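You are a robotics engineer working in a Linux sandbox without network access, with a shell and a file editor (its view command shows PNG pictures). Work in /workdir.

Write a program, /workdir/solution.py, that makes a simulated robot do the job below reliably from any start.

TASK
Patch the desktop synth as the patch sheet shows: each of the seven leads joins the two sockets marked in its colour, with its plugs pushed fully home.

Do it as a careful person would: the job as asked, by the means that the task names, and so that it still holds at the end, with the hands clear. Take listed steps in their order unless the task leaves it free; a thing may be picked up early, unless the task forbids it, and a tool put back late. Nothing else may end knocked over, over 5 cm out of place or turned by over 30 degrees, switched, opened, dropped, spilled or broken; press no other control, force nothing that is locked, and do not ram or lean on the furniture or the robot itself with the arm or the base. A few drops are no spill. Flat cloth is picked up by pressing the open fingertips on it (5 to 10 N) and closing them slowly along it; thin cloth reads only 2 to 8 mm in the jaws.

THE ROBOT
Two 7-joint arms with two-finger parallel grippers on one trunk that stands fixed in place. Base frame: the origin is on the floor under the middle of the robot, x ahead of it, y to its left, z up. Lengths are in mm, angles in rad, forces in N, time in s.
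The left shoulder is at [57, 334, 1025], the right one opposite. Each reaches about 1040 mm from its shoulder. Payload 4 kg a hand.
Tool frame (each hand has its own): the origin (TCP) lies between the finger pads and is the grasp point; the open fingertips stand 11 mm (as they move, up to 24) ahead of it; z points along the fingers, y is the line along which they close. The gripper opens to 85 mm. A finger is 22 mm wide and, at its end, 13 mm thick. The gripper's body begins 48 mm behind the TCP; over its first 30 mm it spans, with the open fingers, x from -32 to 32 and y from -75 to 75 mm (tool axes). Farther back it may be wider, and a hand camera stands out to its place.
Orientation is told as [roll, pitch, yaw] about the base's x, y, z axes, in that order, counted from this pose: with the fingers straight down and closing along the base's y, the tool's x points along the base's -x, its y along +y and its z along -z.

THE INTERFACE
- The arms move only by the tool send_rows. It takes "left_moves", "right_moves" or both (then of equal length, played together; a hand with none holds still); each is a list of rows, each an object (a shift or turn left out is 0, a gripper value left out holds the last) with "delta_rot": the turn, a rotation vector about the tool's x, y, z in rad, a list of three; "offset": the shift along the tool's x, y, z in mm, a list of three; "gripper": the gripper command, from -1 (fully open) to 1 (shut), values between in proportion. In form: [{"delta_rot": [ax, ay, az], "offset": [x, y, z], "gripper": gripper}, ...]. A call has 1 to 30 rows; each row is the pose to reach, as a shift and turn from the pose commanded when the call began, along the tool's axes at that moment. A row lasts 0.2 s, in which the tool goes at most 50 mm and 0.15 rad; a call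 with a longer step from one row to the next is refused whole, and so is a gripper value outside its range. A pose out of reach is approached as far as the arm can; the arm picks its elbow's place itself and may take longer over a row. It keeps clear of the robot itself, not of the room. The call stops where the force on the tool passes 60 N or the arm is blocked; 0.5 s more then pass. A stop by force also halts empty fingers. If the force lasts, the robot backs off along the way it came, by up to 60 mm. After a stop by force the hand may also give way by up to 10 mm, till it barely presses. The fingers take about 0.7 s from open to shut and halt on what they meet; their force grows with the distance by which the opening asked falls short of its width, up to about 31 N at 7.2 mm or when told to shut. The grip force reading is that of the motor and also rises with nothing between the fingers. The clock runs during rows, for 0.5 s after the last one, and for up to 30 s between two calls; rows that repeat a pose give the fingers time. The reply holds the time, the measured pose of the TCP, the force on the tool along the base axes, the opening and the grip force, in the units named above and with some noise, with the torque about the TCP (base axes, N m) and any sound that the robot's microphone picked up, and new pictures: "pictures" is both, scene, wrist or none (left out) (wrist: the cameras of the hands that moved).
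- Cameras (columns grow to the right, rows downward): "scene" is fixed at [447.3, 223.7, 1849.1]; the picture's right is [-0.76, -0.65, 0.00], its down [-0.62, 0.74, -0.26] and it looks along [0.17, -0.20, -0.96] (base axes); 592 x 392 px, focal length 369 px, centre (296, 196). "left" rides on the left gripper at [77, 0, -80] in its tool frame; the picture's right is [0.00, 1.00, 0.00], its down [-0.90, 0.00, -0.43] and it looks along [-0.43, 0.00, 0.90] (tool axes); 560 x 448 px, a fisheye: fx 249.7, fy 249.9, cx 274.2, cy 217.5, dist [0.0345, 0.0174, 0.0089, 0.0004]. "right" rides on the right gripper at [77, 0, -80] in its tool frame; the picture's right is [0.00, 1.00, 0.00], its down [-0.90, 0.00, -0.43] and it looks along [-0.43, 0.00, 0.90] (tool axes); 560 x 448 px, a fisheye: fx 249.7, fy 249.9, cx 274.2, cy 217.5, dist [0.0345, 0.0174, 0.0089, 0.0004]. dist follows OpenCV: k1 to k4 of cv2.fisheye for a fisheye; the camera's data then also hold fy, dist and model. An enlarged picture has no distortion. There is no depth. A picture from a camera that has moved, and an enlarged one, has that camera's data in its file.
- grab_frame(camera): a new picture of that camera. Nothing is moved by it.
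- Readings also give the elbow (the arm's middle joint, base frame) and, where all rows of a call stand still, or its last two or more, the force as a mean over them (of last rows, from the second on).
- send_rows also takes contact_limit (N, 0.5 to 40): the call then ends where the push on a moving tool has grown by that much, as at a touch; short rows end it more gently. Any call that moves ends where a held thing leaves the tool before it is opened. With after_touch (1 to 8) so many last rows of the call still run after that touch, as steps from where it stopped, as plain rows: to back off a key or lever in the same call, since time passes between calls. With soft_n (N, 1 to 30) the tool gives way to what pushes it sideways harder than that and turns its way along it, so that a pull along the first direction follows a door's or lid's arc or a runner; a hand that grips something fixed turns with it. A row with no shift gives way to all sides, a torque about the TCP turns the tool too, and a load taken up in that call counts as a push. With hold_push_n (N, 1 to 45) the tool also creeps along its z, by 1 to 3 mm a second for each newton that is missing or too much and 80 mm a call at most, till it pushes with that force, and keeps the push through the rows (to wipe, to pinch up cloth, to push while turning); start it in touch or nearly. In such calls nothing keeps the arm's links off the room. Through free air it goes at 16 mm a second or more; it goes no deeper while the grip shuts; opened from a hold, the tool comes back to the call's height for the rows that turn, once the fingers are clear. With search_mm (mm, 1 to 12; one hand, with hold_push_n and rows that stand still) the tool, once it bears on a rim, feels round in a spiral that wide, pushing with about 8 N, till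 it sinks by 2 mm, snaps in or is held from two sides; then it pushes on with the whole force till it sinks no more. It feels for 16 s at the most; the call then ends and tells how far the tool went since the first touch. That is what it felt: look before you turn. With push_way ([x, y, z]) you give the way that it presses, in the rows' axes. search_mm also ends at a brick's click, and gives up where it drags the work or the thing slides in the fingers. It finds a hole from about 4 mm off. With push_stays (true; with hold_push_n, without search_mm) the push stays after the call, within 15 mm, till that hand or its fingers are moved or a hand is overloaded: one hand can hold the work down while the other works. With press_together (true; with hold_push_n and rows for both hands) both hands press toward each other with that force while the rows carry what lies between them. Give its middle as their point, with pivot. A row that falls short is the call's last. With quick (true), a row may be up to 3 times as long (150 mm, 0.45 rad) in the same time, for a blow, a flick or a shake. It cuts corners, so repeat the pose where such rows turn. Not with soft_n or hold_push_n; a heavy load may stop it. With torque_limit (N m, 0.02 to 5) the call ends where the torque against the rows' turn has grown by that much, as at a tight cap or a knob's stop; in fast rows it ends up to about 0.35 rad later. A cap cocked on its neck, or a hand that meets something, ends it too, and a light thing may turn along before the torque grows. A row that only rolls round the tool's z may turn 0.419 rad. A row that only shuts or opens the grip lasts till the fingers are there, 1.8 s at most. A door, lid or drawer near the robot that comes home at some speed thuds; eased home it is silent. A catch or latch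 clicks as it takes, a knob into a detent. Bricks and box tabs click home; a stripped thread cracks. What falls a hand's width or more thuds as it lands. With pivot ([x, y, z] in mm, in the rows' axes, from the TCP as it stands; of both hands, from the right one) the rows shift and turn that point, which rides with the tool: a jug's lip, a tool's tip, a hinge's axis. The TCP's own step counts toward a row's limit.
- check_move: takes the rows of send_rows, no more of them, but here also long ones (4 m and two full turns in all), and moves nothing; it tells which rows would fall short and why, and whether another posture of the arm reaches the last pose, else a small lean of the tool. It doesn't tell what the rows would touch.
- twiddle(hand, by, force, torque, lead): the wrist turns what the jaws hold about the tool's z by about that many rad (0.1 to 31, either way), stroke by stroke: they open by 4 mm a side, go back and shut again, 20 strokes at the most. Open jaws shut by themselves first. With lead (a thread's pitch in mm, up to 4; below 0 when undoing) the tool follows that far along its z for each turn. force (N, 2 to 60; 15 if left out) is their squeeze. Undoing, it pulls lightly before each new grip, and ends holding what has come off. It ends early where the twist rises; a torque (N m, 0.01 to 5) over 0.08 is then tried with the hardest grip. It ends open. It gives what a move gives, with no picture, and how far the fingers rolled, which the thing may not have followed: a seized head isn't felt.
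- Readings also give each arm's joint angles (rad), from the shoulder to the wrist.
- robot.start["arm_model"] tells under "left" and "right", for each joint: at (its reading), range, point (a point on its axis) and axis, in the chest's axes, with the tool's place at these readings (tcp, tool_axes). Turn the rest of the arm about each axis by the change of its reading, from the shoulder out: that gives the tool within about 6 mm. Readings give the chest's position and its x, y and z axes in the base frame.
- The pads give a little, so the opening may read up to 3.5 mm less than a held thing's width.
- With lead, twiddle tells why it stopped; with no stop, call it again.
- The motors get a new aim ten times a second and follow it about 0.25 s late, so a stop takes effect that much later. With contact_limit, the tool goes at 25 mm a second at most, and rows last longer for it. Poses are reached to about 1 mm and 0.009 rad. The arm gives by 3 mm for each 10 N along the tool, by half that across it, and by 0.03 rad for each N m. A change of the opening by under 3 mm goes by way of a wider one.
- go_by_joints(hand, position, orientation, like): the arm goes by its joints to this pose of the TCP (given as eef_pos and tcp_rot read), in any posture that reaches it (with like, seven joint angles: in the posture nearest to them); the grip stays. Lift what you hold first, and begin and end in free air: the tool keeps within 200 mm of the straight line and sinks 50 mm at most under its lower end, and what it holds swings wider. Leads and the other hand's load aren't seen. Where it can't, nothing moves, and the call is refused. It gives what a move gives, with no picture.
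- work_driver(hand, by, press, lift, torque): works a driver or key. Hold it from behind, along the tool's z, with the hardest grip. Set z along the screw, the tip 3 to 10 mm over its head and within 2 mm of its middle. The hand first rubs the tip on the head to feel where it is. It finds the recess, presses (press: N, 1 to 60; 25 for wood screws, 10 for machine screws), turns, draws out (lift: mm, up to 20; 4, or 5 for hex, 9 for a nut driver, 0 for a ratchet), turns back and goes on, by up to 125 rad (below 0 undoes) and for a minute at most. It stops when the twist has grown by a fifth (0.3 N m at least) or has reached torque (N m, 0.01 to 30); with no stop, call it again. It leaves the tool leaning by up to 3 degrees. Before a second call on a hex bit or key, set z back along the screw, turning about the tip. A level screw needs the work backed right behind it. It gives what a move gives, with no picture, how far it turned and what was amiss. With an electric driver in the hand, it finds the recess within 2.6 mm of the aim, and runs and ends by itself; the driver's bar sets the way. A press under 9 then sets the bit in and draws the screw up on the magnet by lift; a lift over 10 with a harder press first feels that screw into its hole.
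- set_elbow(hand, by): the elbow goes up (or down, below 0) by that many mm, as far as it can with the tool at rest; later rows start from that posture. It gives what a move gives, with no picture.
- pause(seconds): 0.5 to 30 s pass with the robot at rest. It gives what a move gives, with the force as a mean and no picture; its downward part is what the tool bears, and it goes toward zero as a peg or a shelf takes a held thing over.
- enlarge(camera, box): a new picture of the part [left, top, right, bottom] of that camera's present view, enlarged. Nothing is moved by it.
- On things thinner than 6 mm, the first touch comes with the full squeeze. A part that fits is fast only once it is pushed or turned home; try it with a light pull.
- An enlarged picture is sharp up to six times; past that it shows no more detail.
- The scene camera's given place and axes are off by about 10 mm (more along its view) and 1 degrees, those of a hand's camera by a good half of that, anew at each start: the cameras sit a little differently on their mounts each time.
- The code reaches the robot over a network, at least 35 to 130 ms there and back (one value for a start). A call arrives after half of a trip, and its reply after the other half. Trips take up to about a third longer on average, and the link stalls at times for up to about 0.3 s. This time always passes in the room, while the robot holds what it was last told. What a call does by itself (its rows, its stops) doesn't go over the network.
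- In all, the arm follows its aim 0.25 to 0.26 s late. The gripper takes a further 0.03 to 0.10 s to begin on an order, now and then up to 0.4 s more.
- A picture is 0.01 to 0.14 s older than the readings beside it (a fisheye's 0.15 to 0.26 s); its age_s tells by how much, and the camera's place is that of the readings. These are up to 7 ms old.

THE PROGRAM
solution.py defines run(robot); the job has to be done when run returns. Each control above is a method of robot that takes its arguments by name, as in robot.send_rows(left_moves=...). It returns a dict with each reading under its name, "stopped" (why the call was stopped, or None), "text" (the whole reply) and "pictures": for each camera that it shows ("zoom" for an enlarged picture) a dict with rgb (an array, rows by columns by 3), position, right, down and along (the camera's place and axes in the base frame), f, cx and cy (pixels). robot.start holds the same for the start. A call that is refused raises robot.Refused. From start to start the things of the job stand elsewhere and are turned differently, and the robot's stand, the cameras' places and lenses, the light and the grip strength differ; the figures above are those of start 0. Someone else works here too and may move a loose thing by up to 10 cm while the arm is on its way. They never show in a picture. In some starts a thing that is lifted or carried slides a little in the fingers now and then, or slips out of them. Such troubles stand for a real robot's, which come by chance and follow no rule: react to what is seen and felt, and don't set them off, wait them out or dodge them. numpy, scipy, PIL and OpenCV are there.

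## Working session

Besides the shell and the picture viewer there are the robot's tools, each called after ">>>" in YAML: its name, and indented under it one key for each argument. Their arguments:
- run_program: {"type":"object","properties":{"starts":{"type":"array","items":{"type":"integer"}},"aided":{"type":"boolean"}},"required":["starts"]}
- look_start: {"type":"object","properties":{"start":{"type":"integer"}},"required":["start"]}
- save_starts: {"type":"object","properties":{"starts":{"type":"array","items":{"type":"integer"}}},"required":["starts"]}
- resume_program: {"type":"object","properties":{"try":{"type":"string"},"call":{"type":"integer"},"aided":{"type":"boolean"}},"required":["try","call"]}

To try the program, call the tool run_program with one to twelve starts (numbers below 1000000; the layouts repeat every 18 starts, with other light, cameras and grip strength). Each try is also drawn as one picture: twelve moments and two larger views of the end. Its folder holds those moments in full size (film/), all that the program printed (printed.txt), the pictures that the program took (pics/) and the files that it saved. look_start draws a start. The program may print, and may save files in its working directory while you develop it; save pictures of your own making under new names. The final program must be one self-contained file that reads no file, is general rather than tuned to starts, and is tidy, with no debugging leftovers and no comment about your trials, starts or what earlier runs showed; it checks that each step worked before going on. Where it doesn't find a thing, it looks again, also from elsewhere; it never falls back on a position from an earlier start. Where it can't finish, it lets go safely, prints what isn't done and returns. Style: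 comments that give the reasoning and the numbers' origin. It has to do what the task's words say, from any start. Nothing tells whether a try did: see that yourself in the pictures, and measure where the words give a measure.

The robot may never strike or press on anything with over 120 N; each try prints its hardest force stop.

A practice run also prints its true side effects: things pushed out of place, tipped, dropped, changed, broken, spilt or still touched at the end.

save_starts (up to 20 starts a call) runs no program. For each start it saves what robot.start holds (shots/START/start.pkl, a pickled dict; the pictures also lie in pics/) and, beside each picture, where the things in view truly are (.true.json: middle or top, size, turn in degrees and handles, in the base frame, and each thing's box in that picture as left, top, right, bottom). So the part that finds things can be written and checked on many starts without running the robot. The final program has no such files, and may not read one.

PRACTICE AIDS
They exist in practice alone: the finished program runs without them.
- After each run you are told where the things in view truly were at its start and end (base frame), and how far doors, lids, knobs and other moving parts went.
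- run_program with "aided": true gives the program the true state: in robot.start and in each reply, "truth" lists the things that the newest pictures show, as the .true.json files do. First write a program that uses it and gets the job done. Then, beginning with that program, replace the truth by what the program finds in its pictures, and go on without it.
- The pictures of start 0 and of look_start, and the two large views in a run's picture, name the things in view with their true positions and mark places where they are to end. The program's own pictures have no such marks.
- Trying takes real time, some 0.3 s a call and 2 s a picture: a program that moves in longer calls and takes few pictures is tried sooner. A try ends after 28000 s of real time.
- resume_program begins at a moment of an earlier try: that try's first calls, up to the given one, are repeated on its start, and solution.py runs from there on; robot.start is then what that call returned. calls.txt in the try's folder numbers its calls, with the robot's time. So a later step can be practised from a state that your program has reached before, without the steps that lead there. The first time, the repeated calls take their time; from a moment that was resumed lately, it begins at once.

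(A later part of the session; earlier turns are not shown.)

```bash
cd /workdir/dev; cat p5_move.py p6_survey.py
```

```text
# --------------------------------------------------------------------------- moving

UNFIT = 100.0                              # the cost of a posture that touches something
# Ways round a cable, as (share of the straight way, shift from there); the first is no detour.
DETOURS = ((0, [0, 0, 0]), (0, [0, 0, 25]), (0.4, [0, 25, 15]), (0.4, [0, -25, 15]))


def grip_command(opening):
    return float(np.clip(1 - 2 * opening / 85.0, -1, 1))


class Body:
    """The robot's two arms and cameras, addressed by poses in the base frame."""

    def __init__(self, robot):
        self.robot = robot
        self.state = dict(robot.start)
        chest = np.array(robot.start["chest position"])
        self.arms = {h: Arm(robot.start["arm_model"][h], chest) for h in HANDS}
        self.mounts = {h: Mount() for h in HANDS}
        self.lenses = {h: robot.start["pictures"][h] for h in HANDS}
        self.poses = {}
        self.room = Room()
        self.heard = {"snap": 0, "pop": 0}     # a plug snaps as it comes home and pops as it is drawn
        self.note(robot.start)

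    def note(self, reply):
        self.state.update(reply)
        for sound in self.heard:
            self.heard[sound] += (reply.get("heard") or "").count(sound)
        for h in HANDS:
            if h + "_eef_pos" in reply:
                R = Rotation.from_euler("xyz", reply[h + "_tcp_rot"]).as_matrix() @ TOOL_ZERO
                self.poses[h] = np.array(reply[h + "_eef_pos"], float), R
        return reply

    def joints(self, h):
        return np.array(self.state[h + "_joint angles"])

    def opening(self, h):
        return self.state[h + "_width"]

    def force(self, h):
        return np.array(self.state[h + "_wrist_force"])

    def wait(self, seconds):
        self.note(self.robot.pause(seconds=seconds))

    # ---- pictures

    def frame(self, h):
        return View(self.robot.grab_frame(camera=h)["pictures"][h], self.mounts[h])

    def look(self, h, points):
        """An enlarged picture from this hand that covers the points."""
        p, R = self.poses[h]
        axes = R @ CAMERA_AXES
        lens = dict(self.lenses[h], position=p + R @ CAMERA_AT,
                    right=axes[:, 0], down=axes[:, 1], along=axes[:, 2])
        uv, size = View(lens, self.mounts[h]).project(points), np.array(lens["rgb"].shape[1::-1])
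        low = np.clip(uv.min(0) - 3, 0, size - 40)
        high = np.clip(uv.max(0) + 3, low + 40, size)
        reply = self.robot.enlarge(camera=h, box=[int(k) for k in (*low, *high)])
        view = View(reply["pictures"]["zoom"], self.mounts[h])
        self.poses[h] = view.tool_pose()   # later and finer than the reading after the move
        return view

    # ---- postures

    def clearance(self, h, q, other=None, hand_gap=0):
        """For rows of joint angles: the least gap to the room and to the other arm."""
        balls = self.arms[h].balls(q)
        other = self.joints(OTHER[h]) if other is None else other
        gaps = self.room.distance(balls) - RADII
        gaps[:, :len(HAND_BALLS)] -= hand_gap
        gaps = gaps.min(1)
        if len(other):
            others = self.arms[OTHER[h]].balls(other)[0]
            apart = np.linalg.norm(balls[:, :, None] - others, axis=-1) - RADII[:, None] - RADII
            gaps = np.minimum(gaps, apart.min((1, 2)) - 15)
        return gaps

    def burden(self, h, q, other=None, hand_gap=0):
        """How bad rows of joint angles are: strained, near the room or the other arm, or in them."""
        gap = self.clearance(h, q, other, hand_gap)
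        links = self.arms[h].balls(q)[:, len(HAND_BALLS) + 1:]
        arm_gap = (self.room.distance(links) - ARM_RADII[1:]).min(1)
        return (self.arms[h].strain(q) + np.maximum(0, 1 - gap / 30) ** 2
                + 2 * np.maximum(0, 1 - arm_gap / 80) ** 2 + UNFIT * (gap < 0))

    def posture(self, h, p, R, near=None, other=None, stay=0.03, any_roll=False):
        """(cost, joint angles) of the best posture for a pose; the cost is UNFIT or more if none is clear.
        `other`: the other arm's joints to keep clear of; () leaves that arm out."""
        q = self.arms[h].postures(np.asarray(p, float), R)
        # With the camera toward the robot the wrist is rolled half a turn, one way or the other. Each
        # hand keeps to the way that lets it turn inward, so that it never unwinds with a lead in it.
        q = q[(q[:, 4] + q[:, 6] < 1) | any_roll]
        if not len(q):
            return 2 * UNFIT, None
        near = self.joints(h) if near is None else near
        cost = self.burden(h, q, other) + stay * np.sum((q - near) ** 2, 1)
        return cost.min(), q[cost.argmin()]

    def heading(self, h, p, inward):
        """A heading (degrees) that many degrees inward of the line from the shoulder to p."""
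        reach = np.asarray(p) - self.arms[h].shoulder
        return np.degrees(np.arctan2(reach[1], reach[0])) - SIDE[h] * inward

    def path_gap(self, h, a, b):
        """Clearance on the way between two postures, not counting what the ends lack already."""
        q = a + np.linspace(0, 1, 25)[:, None] * (b - a)
        gap = self.clearance(h, q)
        tcp = self.arms[h].forward(q)[2]
        line = tcp[0] + np.linspace(0, 1, 25)[:, None] * (tcp[-1] - tcp[0])
        stray = np.linalg.norm(tcp - line, axis=1).max() - 150
        sag = min(tcp[0, 2], tcp[-1, 2]) - 30 - tcp[:, 2].min()
        return min(gap.min() - min(gap[0] - 3, gap[-1] - 3, 15), -stray, -sag)

    def by_joints(self, h, p, R, q, splits=2):
        """A wide swing that is refused in one go is made in parts."""
        angles = Rotation.from_matrix(R @ TOOL_ZERO).as_euler("xyz")
        try:
            reply = self.robot.go_by_joints(hand=h, position=p.tolist(), orientation=angles.tolist(),
                                            like=q.tolist())
        except self.robot.Refused as refusal:
            if not splits:
                raise Trouble(f"the {h} hand cannot go to {p.round()}: {refusal}")
            halfway = (self.joints(h) + q) / 2
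            _, _, (middle,), (axes,) = self.arms[h].forward(halfway)
            self.by_joints(h, middle, axes, halfway, splits - 1)
            return self.by_joints(h, p, R, q, splits - 1)
        if self.note(reply)["stopped"]:
            raise Trouble(reply["stopped"])

    def jump(self, h, p, R, q=None):
        """Go through free air by the joints, by way of a higher pose if the direct way is not clear."""
        p, now = np.asarray(p, float), self.joints(h)
        if q is None:
            cost, q = self.posture(h, p, R)
            if cost >= UNFIT:
                raise Trouble(f"the {h} hand has no clear posture at {p.round()}")
        if self.path_gap(h, now, q) < 0:
            ways = []
            _, _, _, (halfway,) = self.arms[h].forward((now + q) / 2)
            middle = (self.poses[h][0] + p) / 2
            for shift in itertools.product((0, -80, -160), (0, -80, 80), (0, 60, 140)):
                for axes in (halfway, R, self.poses[h][1]):
                    cost, via = self.posture(h, middle + shift, axes, (now + q) / 2, stay=0.3, any_roll=True)
                    if cost < UNFIT and min(self.path_gap(h, now, via), self.path_gap(h, via, q)) >= 0:
                        ways.append((abs(via - now).max() + abs(q - via).max() + cost, len(ways),
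                                     (middle + shift, axes, via)))
            if not ways:
                raise Trouble(f"the {h} hand finds no clear way to {p.round()}")
            self.by_joints(h, *min(ways)[2])
        self.by_joints(h, p, R, q)

    def swivel_for(self, h, *poses):
        """Before straight moves to these poses, set the elbow so that it cannot drift into trouble on the way."""
        arm, now = self.arms[h], self.joints(h)
        here = arm.postures(*self.poses[h])
        here = np.vstack([now, here[abs(here - now).max(1) < 1.6]])
        paths = here[None]
        for p, R in poses:
            paths = np.concatenate([paths, arm.track(paths[-1], np.asarray(p, float), R)])
        costs = self.burden(h, paths.reshape(-1, 7), ()).reshape(paths.shape[:2])
        costs = costs[1:].max(0) + costs[-1] + self.burden(h, here) + 0.15 * np.sum((here - now) ** 2, 1)
        log('   swivel', h, round(costs[0], 1), round(costs.min(), 1)) if costs[0] > 2 else 0
        for k in np.argsort(costs)[:4]:
            if costs[k] > costs[0] - 1.0:
                break
            between = arm.forward(np.linspace(now, here[k], 9))[2]
            if np.linalg.norm(between - np.linspace(between[0], between[-1], 9), axis=1).max() < 18:
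                self.by_joints(h, *self.poses[h], here[k])
                return costs[k]
        return costs[0]

    # ---- straight moves

    def glide(self, goals, speed=120.0, opening=None, **options):
        """Move hands in straight lines to {hand: (p, R)}, easing in and out so that a hanging
        plug swings little. `speed` is the mean speed in mm/s. Returns the last reply."""
        starts, spans, seconds = {}, {}, 0.2
        for h, (p, R) in goals.items():
            starts[h] = p0, R0 = self.poses[h]
            spans[h] = np.asarray(p, float) - p0, rotvec(R @ R0.T)
            seconds = max(seconds, np.linalg.norm(spans[h][0]) / min(speed, 150),
                          np.linalg.norm(spans[h][1]) / 0.45)
        count = int(np.ceil(seconds / 0.2))
        shares = (1 - np.cos(np.pi * np.arange(1, count + 1) / count)) / 2
        for chunk in np.array_split(shares, int(np.ceil(count / 30))):
            moves = {}
            for h, (shift, spin) in spans.items():
                (p0, R0), (p, R) = starts[h], self.poses[h]
                moves[h + "_moves"] = [{"offset": ((p0 + k * shift - p) @ R).tolist(),
                                        "delta_rot": rotvec(R.T @ turn(k * spin) @ R0).tolist()}
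                                       for k in chunk]
                if opening is not None:
                    for row in moves[h + "_moves"]:
                        row["gripper"] = grip_command(opening)
            reply = self.note(self.robot.send_rows(**moves, **options))
            if reply["stopped"]:
                break
        return reply

    def travel(self, goals, **options):
        """A longer straight move through free air, which has to arrive."""
        for h in goals:
            self.swivel_for(h, goals[h])
        stopped = self.glide(goals, **options)["stopped"]
        if stopped:
            raise Trouble(stopped)
        for h, (p, R) in goals.items():
            if np.linalg.norm(self.poses[h][0] - p) > 20:
                raise Trouble(f"the {h} hand fell short of {np.round(p)}")

    def shift(self, h, p, R=None, **options):
        return self.glide({h: (p, self.poses[h][1] if R is None else R)}, **options)

    def nudge(self, h, shifts):
        """Rows as shifts from the commanded pose, so that the arm's load is kept."""
        rows = [{"offset": (shift @ self.poses[h][1]).tolist()} for shift in shifts]
        return self.note(self.robot.send_rows(**{h + "_moves": rows}))

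    def place(self, h, p, R=None, **options):
        """A short move with a correction: the first one may end 2 mm off."""
        for _ in range(2):
            stopped = self.shift(h, p, R, speed=60, **options)["stopped"]
            if stopped:
                raise Trouble(stopped)
            if np.linalg.norm((self.poses[h][0] - p)[:2]) < 1.0:
                break

    def thread(self, goals):
        """A slow move among cables. A pull of 15 N would draw a plug or drag the synth, so at a third of
        that the hands go back the way they came and try a detour; last, more slowly and more firmly."""
        starts = {h: self.poses[h] for h in goals}
        for h in goals:
            self.swivel_for(h, goals[h])
        for (limit, speed), (share, bulge) in itertools.product(((5, 120), (9, 15)), DETOURS):
            vias = {h: (p0 + share * (goals[h][0] - p0) + bulge, R0) for h, (p0, R0) in starts.items()}
            for leg in ([vias] if any(bulge) else []) + [goals]:
                stopped = self.glide(leg, speed, contact_limit=limit)["stopped"]
                if stopped:
                    break
            else:
                return
            log('SNAG', stopped[:60])
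            if "left the tool" in stopped:
                break
            self.glide(starts, speed=40)
        raise Trouble(stopped)

    def grip(self, h, opening):
        self.note(self.robot.send_rows(**{h + "_moves": [{"gripper": grip_command(opening)}]}))
        return self.opening(h)

    def open_wide(self, h):
        if self.opening(h) < 80:
            self.grip(h, 85)


# --------------------------------------------------------------------------- the survey

LEVEL_WAYS = [level(angle) for angle in np.radians(np.arange(0, 360, 10))]
ROUGH_SCALES = np.arange(0.92, 1.09, 0.02)     # an uncalibrated camera misjudges the height


class Survey(Body):
    """Finds the synth, the wall, the sheet and the leads, and calibrates the hand cameras on the sockets."""

    def __init__(self, robot):
        super().__init__(robot)
        self.sightings = []                # pictures of the bare sockets, for the calibration
        self.misfit = 0.0                  # mm by which they disagree after it
        self.patch = {}                    # colour: its two sockets
        self.lying = {}                    # colour: its plugs as last seen on the desk
        self.seated = {}                   # socket: colour of the plug that is home in it

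    def among_cables(self, h):
        """The loop of a plugged lead reaches some 110 mm from the tails of its plugs."""
        return any(np.linalg.norm(self.sockets()[k] - RELIEF * UP - self.poses[h][0]) < 120 for k in self.seated)

    def leave(self, h):
        """Draw the fingers back nearly along their own line: whatever cable lies on them slides off."""
        p, R = self.poses[h]
        self.shift(h, p - 35 * R[:, 2] + 8 * UP, contact_limit=7)
        self.thread({h: (p - 135 * R[:, 2] + 20 * UP, R)})

    def rest(self, h):
        """Out of the other hand's way, high over the desk's edge."""
        if self.among_cables(h):
            self.leave(h)
        y = 0.0 if self.room.synth is None else self.room.synth[1]
        p = np.array([480, max(y / 2 + SIDE[h] * 270, self.room.walls[0] + 190), 1060])
        if np.linalg.norm(self.poses[h][0] - p) > 60:
            self.jump(h, p, tool_axes(20, self.heading(h, p, 30)))

    def sockets(self):
        return socket_grid(self.room.synth)

    def view_from(self, h, target, distance, leans, inward, above=0.15, rolls=(0,)):
        """Bring the camera to the easiest of several places from which it sees `target`."""
        options = []
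        for rank, (lean, turned, roll) in enumerate(itertools.product(leans, inward, rolls)):
            R = tool_axes(lean, self.heading(h, target, turned), roll * SIDE[h])
            p = camera_pose(target, distance, R, above)
            cost, q = self.posture(h, p, R)
            options.append((cost + 0.05 * rank, rank, p, R, q))
        for cost, _, p, R, q in sorted(options)[:3]:
            if cost < UNFIT:
                try:
                    self.jump(h, p, R, q)
                    return True
                except Trouble:
                    continue
        return False

    def find_synth(self):
        """Look along the desk until the grid of sockets is in view."""
        z = self.room.desk + PANEL_HEIGHT
        for h, y, distance in (("right", -60, 400), ("left", 60, 400), ("right", -250, 360), ("left", 300, 360)):
            self.rest(OTHER[h])
            if self.view_from(h, [705, y, z], distance, (15, 25), (15, 25), above=0.3):
                view = self.look(h, corners([705, y, z], 70, 290, 0))
                score, pose, grid = find_sockets(view, z, (560, 900, y - 400, y + 400), ROUGH_SCALES, {})
                rings = ring_pixels(view, grid)
                if score > 0.45 and len(rings) >= 13:
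                    self.room.synth, self.sightings = pose, [(view, rings)]
                    return h
        raise Trouble("the synth was not found")

    def sight_sockets(self, h):
        """Add one picture of the sockets to the calibration."""
        synth = self.room.synth
        view = self.look(h, corners(synth[:3], 45, 175, 0))
        # The uncalibrated camera is off by less than half a pitch; search only that near.
        x, y = synth[:2]
        grid = find_sockets(view, synth[2], (x - 60, x + 60, y - 190, y + 190), ROUGH_SCALES, {})[2]
        grid -= np.round((grid.mean(0)[1] - y) / PITCH) * (grid[0] - grid[1])
        rings = ring_pixels(view, grid)
        if len(rings) < 10:
            return False
        self.sightings.append((view, rings))
        self.room.synth, self.misfit = adjust(self.sightings, synth, list(self.mounts.values()))
        return True

    def calibrate(self, h):
        """Views that differ in lean, heading and roll separate the mount's error from the synth's place."""
        self.rest(OTHER[h])
        seen = 0
        for distance, leans, inward, rolls in (
                (290, (10, 20, 28), (18, 28), (0,)),
                (270, (25, 35), (0, 20), (70, 50)),
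                (250, (35, 25), (55, 45), (0,)),
                (230, (38, 30), (20, 30), (0,))):
            if self.view_from(h, self.room.synth[:3], distance, leans, inward, above=0.3, rolls=rolls):
                seen += self.sight_sockets(h)
                if seen == 1:
                    desk = level_grid(540, 900, -400, 600, self.room.desk, 5.0)
                    self.mounts[h].cast = colour_cast(self.frame(h), desk)
        if seen < 2 or self.misfit > 1.2:
            return False
        self.room.desk = self.room.synth[2] - PANEL_HEIGHT
        return True

    def follow_synth(self, h):
        """The synth stands loose on the desk. Look from where the hand is, and tell whether it has moved."""
        x, y, z, _ = self.room.synth
        view = self.look(h, corners([x, y, z + 15], 110, 230, 15))
        score, rough, grid = find_sockets(view, z, (x - 140, x + 140, y - 260, y + 260), [1.0],
                                          self.seated, self.room.synth)
        free = [k for k in range(16) if k not in self.seated]
        seen = {free[i]: view.on_level(uv, z) for i, uv in ring_pixels(view, grid[free]).items()}

        def misses(change):                # the search is good to 2 mm and 0.01 rad, a ring to 0.5 mm
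            grid = socket_grid(rough + change)
            return np.concatenate([change / [2, 2, 0.01, 0.01]] + [(at - grid[k]) / 0.5 for k, at in seen.items()])

        pose = rough + least_squares(misses, np.zeros(4), loss="soft_l1").x
        moved = np.linalg.norm(socket_grid(pose) - self.sockets(), axis=1).max()
        log('  synth check', h, round(float(score), 2), len(seen), P3(pose - self.room.synth), round(moved, 1))
        if score < 0.2 or moved < (3.5 if len(seen) > 3 else 6):
            return False
        log('SYNTH MOVED')
        self.room.synth = pose
        return True

    def check_synth(self):
        """With empty hands: look at the whole synth, as in the calibration, past wide open fingers."""
        for h in sorted(HANDS, key=lambda h: -SIDE[h] * self.room.synth[1]):
            self.rest(OTHER[h])
            if self.among_cables(h):
                self.leave(h)
            self.open_wide(h)
            if self.view_from(h, self.room.synth[:3], 310, (15, 22, 28), (10, 20), above=0.15):
                return self.follow_synth(h)
        return False

    def find_patch(self):
        """Read the sheet; a finger may hide part of it, so other places are tried too."""
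        x, y, z = self.room.synth[:3]
        for h, lean, shift, distance in (("right", 38, 0, 470), ("left", 38, 0, 470), ("right", 50, -70, 450),
                                         ("left", 50, 70, 450), ("right", 30, 70, 500), ("left", 30, -70, 500)):
            middle = np.array([x + 230, y + shift, z + 100])
            self.rest(OTHER[h])
            if self.view_from(h, middle, distance, (lean, lean + 8), (0, 15), above=0.25):
                patch = read_sheet(self.look(h, corners(middle, 30, 270, 120)))
                if patch:
                    return patch
        raise Trouble("the patch sheet could not be read")

    def find_wall(self, view):
        """The desk ends at a wall on the right: where its wood ends."""
        ys = np.arange(self.room.synth[1] - 200, -900, -4.0)
        points = np.stack(np.broadcast_arrays(np.arange(560, 760, 10.0)[:, None], ys, self.room.desk), -1)
        plain = view.sample(colour_map(view, "grey"), points) + ~view.sees(points)
        ends = np.nonzero(ndimage.minimum_filter1d(plain.mean(0), 9, origin=-4) > 0.6)[0]
        self.room.walls[0] = min(self.room.walls[0], ys[ends[0]] + 5 if len(ends) else ys[-1])
        log('  wall', ys[ends[0]] if len(ends) else None)

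    def on_desk(self, places):
        x, y, _ = places.T
        return ((x > self.room.front) & (y > self.room.walls[0] - 10)
                & (self.room.box_distance(places, SYNTH_BOX) > 0) & (self.room.box_distance(places, SHEET_BOX) > -40))

    def plugs_on_desk(self, view, colour):
        origin = view.on_level(view.centre, self.room.desk + BARREL_RADIUS)
        found = find_plugs(view, colour, origin, UP, LEVEL_WAYS, self.on_desk)
        found = [plug for plug in found if plug.score > 0.68][:2]
        if colour == "white":
            found = [white_way_round(view, plug) for plug in found]
        return [plug for plug in found if view.sees(plug.point([TIP + 8, RELIEF - 25])).all()]

    def scan(self, h, x, y, colours):
        """Look down on a part of the desk and note the plugs that lie there."""
        middle = np.array([x, y, self.room.desk])
        self.rest(OTHER[h])
        if not self.view_from(h, middle, 400, (5, 15), (20, 30, 45), above=0.2):
            return
        if h == "right":
            self.find_wall(self.frame(h))
        view = self.look(h, corners(middle, 170, 190, 0))
        for colour in colours:
            plugs = self.plugs_on_desk(view, colour)
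            log('  scan', colour, [(P3(p.at), P3(p.way[:2]), round(float(p.score), 2)) for p in plugs]) if plugs else 0
            if sum(plug.score for plug in plugs) > sum(plug.score for plug in self.lying.get(colour, [])):
                self.lying[colour] = plugs

    def survey(self):
        for _ in range(3):                 # the views disagree if the synth was moved between them
            first = self.find_synth()
            if self.calibrate(first) and self.calibrate(OTHER[first]):
                break
            self.mounts = {h: Mount() for h in HANDS}
        else:
            raise Trouble("the cameras could not be calibrated on the sockets")
        self.patch = self.find_patch()
        y = self.room.synth[1]
        self.scan("right", 640, max(y - 130, -240), COLOURS)      # from here the wall is seen too
        self.scan("right", 670, max(y - 350, self.room.walls[0] + 190), COLOURS)
        self.scan("left", 640, y + 130, COLOURS)
        self.scan("left", 670, y + 380, COLOURS)
```

```bash
cd /workdir/dev; sed -n 1,240p p7_hand.py
```

```text
# --------------------------------------------------------------------------- taking leads

# The closed pads reach from 14 mm behind the TCP to 23.5 mm ahead of it and are 22 mm wide.
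PAD_CORNER = np.array([11.0, 0.0, 23.5])
PAD_AT = np.array([0.0, 0.0, 15.0])        # where an upright plug's axis crosses the pads
PAD_ON = -28.0                             # that place on the plug: the fingertips end 15 mm above the socket
PICK_HEIGHT = 25.0                         # TCP over the desk: the fingertips stay 1.5 mm clear of it
BARREL_WIDTHS = (12.0, 15.3)               # readings with nothing but a barrel in the jaws
SHUT_TIME = 0.8                            # s that jaws take to shut once their plug has slipped out
HANG_HEIGHT = 170.0                        # shoulder of a dangling plug over the desk: the fingers that
#                                            take it stay above the loops of the leads that are plugged in
HANG_HEADING = {"left": -75.0, "right": 75.0}     # a hand that dangles a lead points its tail across the desk
CARRY_HEIGHT = 110.0                       # shoulder over the sockets: the pin passes over the other plugs
LANE = -103.0                              # the free strip in front of the synth, from the grid's middle
# Looks for a dangling plug, as (mm above its usual place, the TCP's place from there: back, aside and up,
# mm searched around it). A cable that is twisted into a loop hangs shorter.
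LOOKOUTS = ((0, 55, 125, 175, 55), (90, 55, 125, 175, 65), (0, 85, 115, 190, 75),
            (140, 70, 135, 150, 65), (0, 70, 105, 120, 90), (70, 85, 115, 190, 75))


class Handler(Survey):
    """Plugs lie with their pins toward the robot, and no grasp on the desk holds them so that they can
    be stood upright over the synth. So one hand lifts a lead, the other takes the plug that dangles,
    and the first lets go and takes its own plug anew as it dangles."""

    def __init__(self, robot):
        super().__init__(robot)
        self.held = {}                     # hand: its plug in the tool frame; score 0 marks a doubtful hold
        self.tried = []                    # places where a grasp on the desk has been tried

    # ---- what the hands hold

    def has_barrel(self, h):
        return BARREL_WIDTHS[0] < self.opening(h) < BARREL_WIDTHS[1]

    def close_on(self, h, plug):
        self.grip(h, 0)
        if not self.has_barrel(h):
            raise Trouble(f"the {h} jaws closed to {self.opening(h)} mm, not on a barrel")
        p, R = self.poses[h]
        local = plug.moved(R.T, -R.T @ p)
        self.held[h] = Plug(local.at * [1, 0, 1], local.way * [1, 0, 1], 1.0)     # the pads centre it

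    def let_go(self, h, opening):
        self.grip(h, opening)
        self.held.pop(h, None)

    def check_holds(self, colour):
        """The opening tells whether a plug has slid on to its thin end or out of the jaws."""
        for h in list(self.held):
            if not 1.0 < self.opening(h) < 25:
                log('LOST', h)
                self.lying[colour] = [Plug(np.r_[self.poses[h][0][:2], self.room.desk], UP)]
                del self.held[h]
            elif not self.has_barrel(h):
                self.held[h].score = 0.0

    def pitch(self, h):
        """Degrees between the fingers and the held plug; 90 or -90 as picked from the desk."""
        return np.degrees(np.arctan2(*self.held[h].way[[0, 2]]))

    def well_held(self, h):
        """At a usable angle, with 10 mm of barrel between the pads and the fingertips behind the collar."""
        if h not in self.held or not self.held[h].score:
            return False
        plug = self.held[h]
        gripped = np.all(abs(plug.point(np.arange(BARREL, COLLAR))) < PAD_CORNER + [0, 5, 0], 1).sum()
        return 24 < self.pitch(h) < 54 and gripped >= 10 and (PAD_CORNER - plug.at) @ plug.way < COLLAR

    def plug_in_hand(self, h):
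        p, R = self.poses[h]
        return self.held[h].moved(R, p)

    def holding(self, h, at, heading, tilt=0.0):
        """The pose that puts the held plug's shoulder at `at`, upright or with its tail tilted ahead."""
        R = tool_axes(self.pitch(h) - tilt, heading)
        return at - R @ self.held[h].at, R

    def in_lane(self, y, height):
        x0, y0, _, yaw = self.room.synth
        return np.array([x0 + LANE - np.clip(y - y0, -190, 190) * np.tan(yaw), y, self.room.desk + height])

    def back_off(self, h, distance):
        p, R = self.poses[h]
        self.shift(h, p - distance * R[:, 2], speed=70)

    # ---- picking a lead up

    def tries_near(self, plug, reach):
        return sum(np.linalg.norm((place - plug.point(MIDDLE))[:2]) < reach for place in self.tried)

    def landing(self, view, plug, tries):
        """(cost, opening, TCP on coming down, TCP of the grasp) that sets the fingers, 22 by 13 mm at their
        ends, beside a plug with the least of other things under or between them. If another plug lies against
        it, or after failed `tries`, they come down beyond its end and plough their way in."""
        aside, taken = np.cross(UP, plug.way), sum(colour_map(view, colour) for colour in COLOURS)
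        s, t = np.meshgrid(np.arange(-12, 12.5), np.arange(-32, 32.5))
        spots = {along: np.r_[plug.point(MIDDLE + along)[:2], self.room.desk + PICK_HEIGHT]
                 for along in (0, 5, -5, 10, 65, -45)}
        under = {along: view.sample(taken, plug.point(MIDDLE + along + s) + t[..., None] * aside - 2 * UP) / 40
                 for along in spots}       # a cable under a finger counts 2, a barrel 8
        ends = [along for along in (65, -45) if self.room.distance(spots[along] + 15 * UP) > 38]
        options = []
        for along, left, right in itertools.product((0, 5, -5, 10), (18, 14, 11), (18, 14, 11)):
            swept = (abs(t) > 9) & (t < left + 14.5) & (t > -right - 14.5)     # left, right: from the axis to each pad
            crowd, off = under[along][swept].sum(), (left - right) / 2 * aside
            for entry in [along] + ends:
                cost = crowd + tries if entry == along else 2.5 + 0.15 * crowd + under[entry][swept].sum()
                cost += abs(along) / 100 + ((18 - left) ** 2 + (18 - right) ** 2) / 400
                options.append((cost, left + right, spots[entry] + off, spots[along] + off))
        return min(options, key=lambda option: option[0])

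    def pick_axes(self, plug, roll):
        return tool_axes(0, np.degrees(np.arctan2(-plug.way[1], -plug.way[0])), roll)

    def best_grasp(self, view, plugs):
        options = []
        for plug, h, roll in itertools.product(plugs, HANDS, (0, 180)):
            (crowding, _, _, p), R = self.landing(view, plug, 0), self.pick_axes(plug, roll)
            cost, q = self.posture(h, p + 120 * UP, R, other=(), stay=0.01)
            if cost < UNFIT:
                low = self.arms[h].track(q[None], p, R)[-1]
                twist = 1 + plug.way @ level(np.radians(HANG_HEADING[h]))      # the turn that is still to come
                parts = (cost, self.burden(h, low, (), hand_gap=-12)[0], crowding,
                         3 * (1 - plug.score), roll / 400, 0.3 * twist ** 2,
                         max(0, -SIDE[h] * (p[1] - self.room.synth[1])) / 150,
                         3 * self.tries_near(plug, 10))
                log('   grasp', P3(p), h, roll, P3(parts, 2))
                options.append((sum(parts), len(options), h, plug, p, roll, q))
        if not options or min(options)[0] >= UNFIT:
            raise Trouble("no plug of the lead can be grasped where it lies")
        return min(options)[2:]

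    def see_lying(self, colour):
        """A fresh look at a lead on the desk; if it is not where it was last seen, the desk is searched."""
        y0 = self.room.synth[1]
        spots = [("right", 600, y0 - 100), ("left", 600, y0 + 130), ("left", 670, y0 + 380),
                 ("right", 670, max(y0 - 350, self.room.walls[0] + 190)), ("left", 700, y0 + 620)]
        last = self.lying[colour][0].at[1] if self.lying.get(colour) else y0
        spots.sort(key=lambda spot: abs(spot[2] - last))
        for spot in [None] + spots:
            if spot:
                self.lying[colour] = []
                self.scan(*spot, [colour])
            if self.lying.get(colour):
                middle = np.mean([plug.point(-30) for plug in self.lying[colour]], axis=0)
                h = "left" if middle[1] > y0 - 20 else "right"
                self.rest(OTHER[h])
                self.open_wide(h)
                aim = np.maximum(middle, [-np.inf, self.room.walls[0] + 130, -np.inf])     # room for the wrist
                if self.view_from(h, aim, 300, (5, 15), (20, 35, 50), above=0.25):
                    view = self.look(h, corners(middle, 115, 115, 0))
                    self.lying[colour] = self.plugs_on_desk(view, colour)
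                    if self.lying[colour]:
                        return view
        raise Trouble(f"the {colour} lead was not found")

    def see_again(self, view, colour, chosen):
        """The chosen plug in a close-up. Only its direction is searched, so it is found even across another."""
        middle, ways = chosen.point(MIDDLE), [way for way in LEVEL_WAYS if way @ chosen.way > 0.93]
        for plug in find_plugs(view, colour, middle, UP, ways, lambda places: np.linalg.norm(places - middle, axis=1) < 15):
            if plug.score > 0.5 and np.linalg.norm(plug.point(MIDDLE) - middle) < 13:
                return plug
        raise Trouble(f"the {colour} plug is no longer where it was")

    def pick(self, colour):
        """Take one plug from the desk, from straight above, and lift it."""
        view = self.see_lying(colour)
        h, chosen, p, roll, q = self.best_grasp(view, self.lying[colour])
        tries = self.tries_near(chosen, 40)
        self.tried.append(chosen.point(MIDDLE))
        self.rest(OTHER[h])
        self.grip(h, 40)
        self.jump(h, p + 120 * UP, self.pick_axes(chosen, roll), q)
        view = self.look(h, corners(chosen.point(-15), 75, 75, 0))
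        plug = self.see_again(view, colour, chosen)
        (_, opening, entry, p), R = self.landing(view, plug, tries), self.pick_axes(plug, roll)
        log('  landing', opening, P3(entry - plug.point(MIDDLE)), P3(p - plug.point(MIDDLE)), round(float(_), 2))
        self.grip(h, opening)
        self.place(h, entry + 22 * UP, R)
        try:
            self.shift(h, entry, R, contact_limit=8)
            if self.poses[h][0][2] > p[2] + 5:
                raise Trouble(f"the {h} fingers met something beside the {colour} plug")
            if np.linalg.norm(p - entry) > 0:
                self.shift(h, p, R, contact_limit=6)
            self.close_on(h, plug)
        except Trouble:
            self.grip(h, 48)
            self.thread({h: (self.poses[h][0] + 120 * UP, R)})
            raise
        self.thread({h: (p + 120 * UP, R)})

    # ---- from hand to hand

    def lean_pose(self, h, p, lean, heading):
        """A pose with the held plug's tail toward the heading, whichever way round it was picked."""
        return p, tool_axes(lean, heading, 180 * (self.pitch(h) < 0))

    # The cable leaves the held plug's tail and droops. How far out and how far down
    # the free plug then hangs was measured in pictures.

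    def lift_pose(self, h, y):
        """A pose, with the wrist clear of the wall, in which the lead hangs just free of the desk at y."""
        heading = HANG_HEADING[h]
        return self.lean_pose(h, self.in_lane(y, 350) - 78 * level(np.radians(heading)), 10, heading)

    def hang_pose(self, h):
        """The pose from which the free plug dangles over the lane, in front of the robot's middle."""
        heading = HANG_HEADING[h]
        spot = self.in_lane(0, HANG_HEIGHT) - 89 * level(np.radians(heading))
        if abs(self.pitch(h)) > 65:
            return self.lean_pose(h, spot + 250 * UP, 30, heading)
        return self.holding(h, spot + 195 * UP, heading, tilt=25)

    def over_synth(self, h):
        x, y, _ = self.room.to_synth(self.plug_in_hand(h).at)
        return x > SYNTH_BOX[0] - 10 and abs(y) < SYNTH_BOX[2] + 10

    def swing_to(self, h, p, R):
        """Straight, if the elbow allows it: that keeps a hanging lead the calmest."""
        if self.swivel_for(h, (p, R)) < 12:
            self.travel({h: (p, R)}, speed=100)
        else:
            self.jump(h, p, R)

    def bring_to_lane(self, h):
        """Raise the lead till it hangs free before it is carried along the desk."""
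        here, R = self.poses[h]
        stop = np.clip(here[1] - SIDE[h] * 40, self.room.walls[0] + 240, 520)
        if self.over_synth(h):
            self.thread({h: (np.r_[here[:2] - 70 * R[:2, 2], self.room.desk + 340], R)})
            self.thread({h: self.hang_pose(h)})
            return
        if SIDE[h] * stop > 40 and here[2] < self.room.desk + 180:
            self.swing_to(h, *self.lift_pose(h, stop))
        self.swing_to(h, *self.hang_pose(h))

    def fit_hanging(self, view, plug, plane):
        """One picture hardly tells the lean toward the camera, so the `plane` in which a picture
```

```bash
cd /workdir/dev; sed -n 241,460p p7_hand.py
```

```text
        from the side showed the plug is used too."""
        fit = fit_plug(view, plug, lambda at, way: (way - plug.way)[:2] / 0.2)
        if plane is None:
            return fit
        start = unit(np.cross(plane, across(view.at, fit.at, fit.way)[0]))
        start *= -np.sign(start[2])
        return fit_plug(view, fit.pointed(start), lambda at, way: np.r_[(way - start)[:2] / 0.1, way @ plane / 0.008])

    def see_hanging(self, h, colour, guess, margin, plane=None):
        """The dangling plug and the line of sight to it. A kink in its cable may tilt it by 45 degrees."""
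        view = self.look(h, guess.box(margin))
        origin, held = guess.point(MIDDLE), self.plug_in_hand(OTHER[h]).point(MIDDLE)
        normal = unit((origin - view.at) * [1, 1, 0])

        def allowed(places, reach=2.2 * margin + 20):
            return ((np.linalg.norm(places - origin, axis=-1) < reach)
                    & (np.linalg.norm(np.cross(unit(places - view.at), held - view.at), axis=-1) > 25))

        fits, ranks = [], []
        for tilt in (0, 30, -30):
            down = turn(np.radians(tilt) * np.cross(normal, UP)) @ -UP
            ways = [turn(angle * normal) @ down for angle in np.radians(np.arange(-36, 37, 12))]
            found = find_plugs(view, colour, origin, normal, ways, allowed, np.linspace(-1, 1, 7) * 1.3 * margin)[:3]
            if guess.score and not tilt:   # where the colour is drowned by the background, the edges still show
                found.append(Plug(guess.at, guess.way, 0.55))
            for plug in found:
                fit = self.fit_hanging(view, plug, plane)
                log('   cand', tilt, P3(fit.point(PAD_ON)), P3(fit.way), round(float(plug.score), 2), round(float(fit.score), 2))
                if plug.score + fit.score > 1.15 and allowed(fit.point(MIDDLE), 1.5 * margin + 25):
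                    match = pattern_scores(view, colour, fit.point([MIDDLE]), fit.way[None])[0]
                    fits.append(fit)
                    ranks.append(fit.score + 0.5 * match - abs(tilt) / 400)
            if max(ranks, default=0) > 1.1:
                break
        if not fits:
            return None, None
        fit = fits[np.argmax(ranks)]
        log('  hanging', h, P3(fit.point(PAD_ON)), P3(fit.way), round(float(fit.score), 2), round(float(max(ranks)), 2), truth(self, colour))
        return fit, unit(fit.point(PAD_ON) - view.at)

    def watch_hanging(self, h, colour, lean, attempt):
        """Watch from above and from the outer side, with the wood behind the plug, till it hangs still."""
        higher, back, aside, above, margin = LOOKOUTS[attempt % len(LOOKOUTS)]
        guess = Plug(self.in_lane(0, HANG_HEIGHT + higher), -UP)
        heading = self.heading(h, guess.at, 22)
        self.jump(h, guess.point(PAD_ON) + turn(np.radians(heading) * UP) @ [-back, SIDE[h] * aside, above],
                  tool_axes(lean, heading))
        last = None
        for pause in (1.0, 0.7, 1.2, 1.7, 2.2, 2.7):
            self.wait(pause)
            plug, sight = self.see_hanging(h, colour, last or guess, 30 if last else margin)
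            if not plug and not last:
                return None, None
            if plug and last:
                plane = unit(np.cross(sight, plug.way))
                if abs((plug.point([TIP, RELIEF]) - last.point([TIP, RELIEF])) @ plane).max() < 1.5:
                    return plug, plane
            last = plug
        raise Trouble(f"the dangling {colour} plug does not keep still")

    def see_settled(self, h, colour, plug, plane, tolerance):
        """The dangling plug, once it is where it was expected or has come to rest elsewhere."""
        last = plug
        for pause in (0, 1.3, 1.7, 2.1):
            if pause:
                self.wait(pause)
            seen, sight = self.see_hanging(h, colour, last, 25, plane)
            if seen:                       # its distance is too rough a measure to tell whether it swings
                if (np.linalg.norm(seen.point(PAD_ON) - plug.point(PAD_ON)) < tolerance
                        or pause and np.linalg.norm(np.cross(seen.point(PAD_ON) - last.point(PAD_ON), sight)) < 1.7):
                    return seen, sight
                last = seen
            elif pause and last is plug:
                return None, None
        raise Trouble(f"the dangling {colour} plug does not keep still")

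    def take(self, h, colour, lean, heading, plug, plane):
        """Grasp the dangling plug with leaning fingers, the camera below them. They come in along
        their own line, so that they do not brush the cable."""
        ahead = level(np.radians(heading))
        self.travel({h: (plug.point(PAD_ON) - 90 * ahead + 95 * UP, tool_axes(lean, heading))}, opening=56)
        seen, sight = self.see_settled(h, colour, plug, plane, 7)
        # This picture and the one from the side give the distance better than the plug's size in it does.
        farther = (plug.point(PAD_ON) - seen.point(PAD_ON)) @ plane / (sight @ plane) if seen else np.inf
        log('  stereo', round(farther, 1))
        if abs(farther) > 12:
            raise Trouble(f"two pictures of the dangling {colour} plug disagree")
        plug, more = seen.moved(np.eye(3), farther * sight), 0
        # The cable keeps some of its bend. Where that bows toward the hand, the pin points ahead,
        # and the hand has to lean farther or its body would push the cable away.
        bow = np.degrees(np.arcsin(np.clip(plug.way @ ahead, -0.2, 0.2)))
        slant = np.arcsin(plug.way @ np.cross(UP, ahead))      # the pads set it straight from up to 0.15 rad
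        roll = turn((slant - np.clip(slant, -0.15, 0.15)) * ahead)
        for _ in range(3):
            R = roll @ tool_axes(min(lean + more + max(0.4 * bow, 0), 48) + bow, heading)
            self.travel({h: (plug.point(PAD_ON) - R @ PAD_AT, R)}, speed=70)
            # From between the fingers the plug looks about 2 mm farther off than it is.
            expected = plug.moved(np.eye(3), 2 * ahead)
            seen, _ = self.see_settled(h, colour, expected, plane, 3.5)
            moved = seen.point(PAD_ON) - expected.point(PAD_ON) if seen else np.zeros(3)
            log('  moved', P3(moved @ turn(np.radians(heading) * UP)), 'bow', round(bow))
            if abs(moved[2]) > max(4.5, abs(moved @ ahead)):   # it has slid in the other hand
                plug = plug.moved(np.eye(3), moved[2] * UP)
            elif abs(moved @ ahead) < 7:
                return self.close_on(h, plug.moved(np.eye(3), moved * (np.linalg.norm(moved) > 3.5)))
            else:
                more += 5
                self.back_off(h, 30)
        raise Trouble(f"the dangling {colour} plug moves away from the {h} hand")

    def take_dangling(self, colour, leans, attempt):
        (holder,) = self.held
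        h = OTHER[holder]
        if np.linalg.norm(self.poses[holder][0] - self.hang_pose(holder)[0]) > 30:
            self.rest(h)
            self.bring_to_lane(holder)
        self.open_wide(h)
        for k in range(len(LOOKOUTS)):
            plug, plane = self.watch_hanging(h, colour, leans[h], attempt + k)
            if plug:
                break
        else:
            self.check_holds(colour)
            self.put_down(colour)
            raise Trouble(f"no {colour} plug was seen dangling")
        try:
            self.take(h, colour, leans[h], self.heading(h, self.in_lane(0, 0), (22, 38, 8)[attempt % 3]), plug, plane)
            self.straighten(h)
            if not self.well_held(h) and self.has_barrel(holder):
                self.unkink(h)
                raise Trouble(f"the {colour} plug hung too far askew to be held well")
        except Trouble:
            self.let_go(h, 56)
            self.back_off(h, 70)
            raise

    def unkink(self, h):
        """Turn the plug upright, and a bit beyond, about the kink that cables get some 25 mm behind a plug."""
        plug, (p, R) = self.plug_in_hand(h), self.poses[h]
        kink, spin = plug.point(RELIEF - 25), turn(1.25 * rotvec(swing(plug.way, -UP)))
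        self.shift(h, kink + spin @ (p - kink), spin @ R, contact_limit=6)

    def straighten(self, h):
        """A plug that hung high is drawn down to its usual place: that undoes a loop in its cable."""
        way = self.in_lane(0, HANG_HEIGHT + 10) - self.plug_in_hand(h).at
        goal = self.poses[h][0] + way
        for limit in (6, 10, 14):          # a weak grip slides from 20 N on
            if way[2] > -35 or not self.shift(h, goal, contact_limit=limit)["stopped"]:
                break
            log('STRETCH', limit, P3(self.poses[h][0] - goal))
            self.shift(h, self.poses[h][0] - 15 * unit(way))

    def carry(self, y, height=30):
        """Both hands, each with a plug, side by side over the lane."""
        goals = {h: self.holding(h, self.in_lane(y + SIDE[h] * 62, PANEL_HEIGHT + CARRY_HEIGHT + height),
                                 self.heading(h, self.in_lane(y, 0), 22)) for h in HANDS}
        (self.thread if any(map(self.over_synth, HANDS)) else self.travel)(goals)

    def release_to_dangle(self, hands):
        """Of these hands the one with the worst hold lets go. It first brings its plug to where that will hang
        from the other hand, so that it swings little; but jaws that hold only the cable leave no length for that."""
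        h = max(hands, key=lambda h: (not self.has_barrel(h), abs(self.pitch(h))))
        keeper = OTHER[h]
        if any(map(self.over_synth, HANDS)):
            self.carry(np.mean([self.poses[k][0][1] for k in HANDS]), 100)
        if all(map(self.has_barrel, HANDS)):
            heading = self.heading(h, self.in_lane(0, 0), 25)
            p, R = self.lean_pose(h, self.in_lane(0, HANG_HEIGHT + 45) - 15 * level(np.radians(heading)), 35, heading)
            goals = {h: (p - 18 * R[:, 2], R), keeper: self.hang_pose(keeper)}
        else:
            p, R = self.poses[keeper]
            goals = {keeper: (np.r_[p[:2], max(p[2], self.room.desk + 290)], R)}
        for k in goals:
            self.swivel_for(k, goals[k])
        if self.glide(goals, contact_limit=8)["stopped"]:
            self.wait(SHUT_TIME)
        if self.opening(keeper) < 1.0:
            raise Trouble(f"the lead has slipped out of the {keeper} hand")
        self.let_go(h, 85)
        self.back_off(h, 60)

    def bring_aside(self, h, colour):
        """Carry a lead to over the desk beside the synth, or in front of it if one plug is in."""
        self.rest(OTHER[h])
        if colour in self.seated.values():
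            here, R = self.poses[h]
            self.thread({h: (self.in_lane(here[1], here[2] - self.room.desk), R)})
        else:
            self.bring_to_lane(h)
            p, R = self.lift_pose(h, max(self.room.synth[1] + SIDE[h] * 290, self.room.walls[0] + 240))
            self.swing_to(h, p, R)
            self.travel({h: (np.array([p[0] + 140, p[1], self.room.desk + 100]), R)}, speed=80)

    def put_down(self, colour):
        """Lay down the lead that is in the hands; if they cannot carry it aside, where they are."""
        try:
            if len(self.held) == 2:
                self.release_to_dangle(HANDS)
            for h in self.held:
                self.bring_aside(h, colour)
        except Trouble as trouble:
            print(f"The {colour} lead is put down where it is: {trouble}")
        for h in list(self.held):
            low = np.r_[self.poses[h][0][:2], self.room.desk + PICK_HEIGHT + 3]
            self.shift(h, low, contact_limit=4)
            self.lying[colour] = [Plug(low, UP)]
            self.let_go(h, 40)
            self.shift(h, self.poses[h][0] - 120 * self.poses[h][1][:, 2], contact_limit=6)
```

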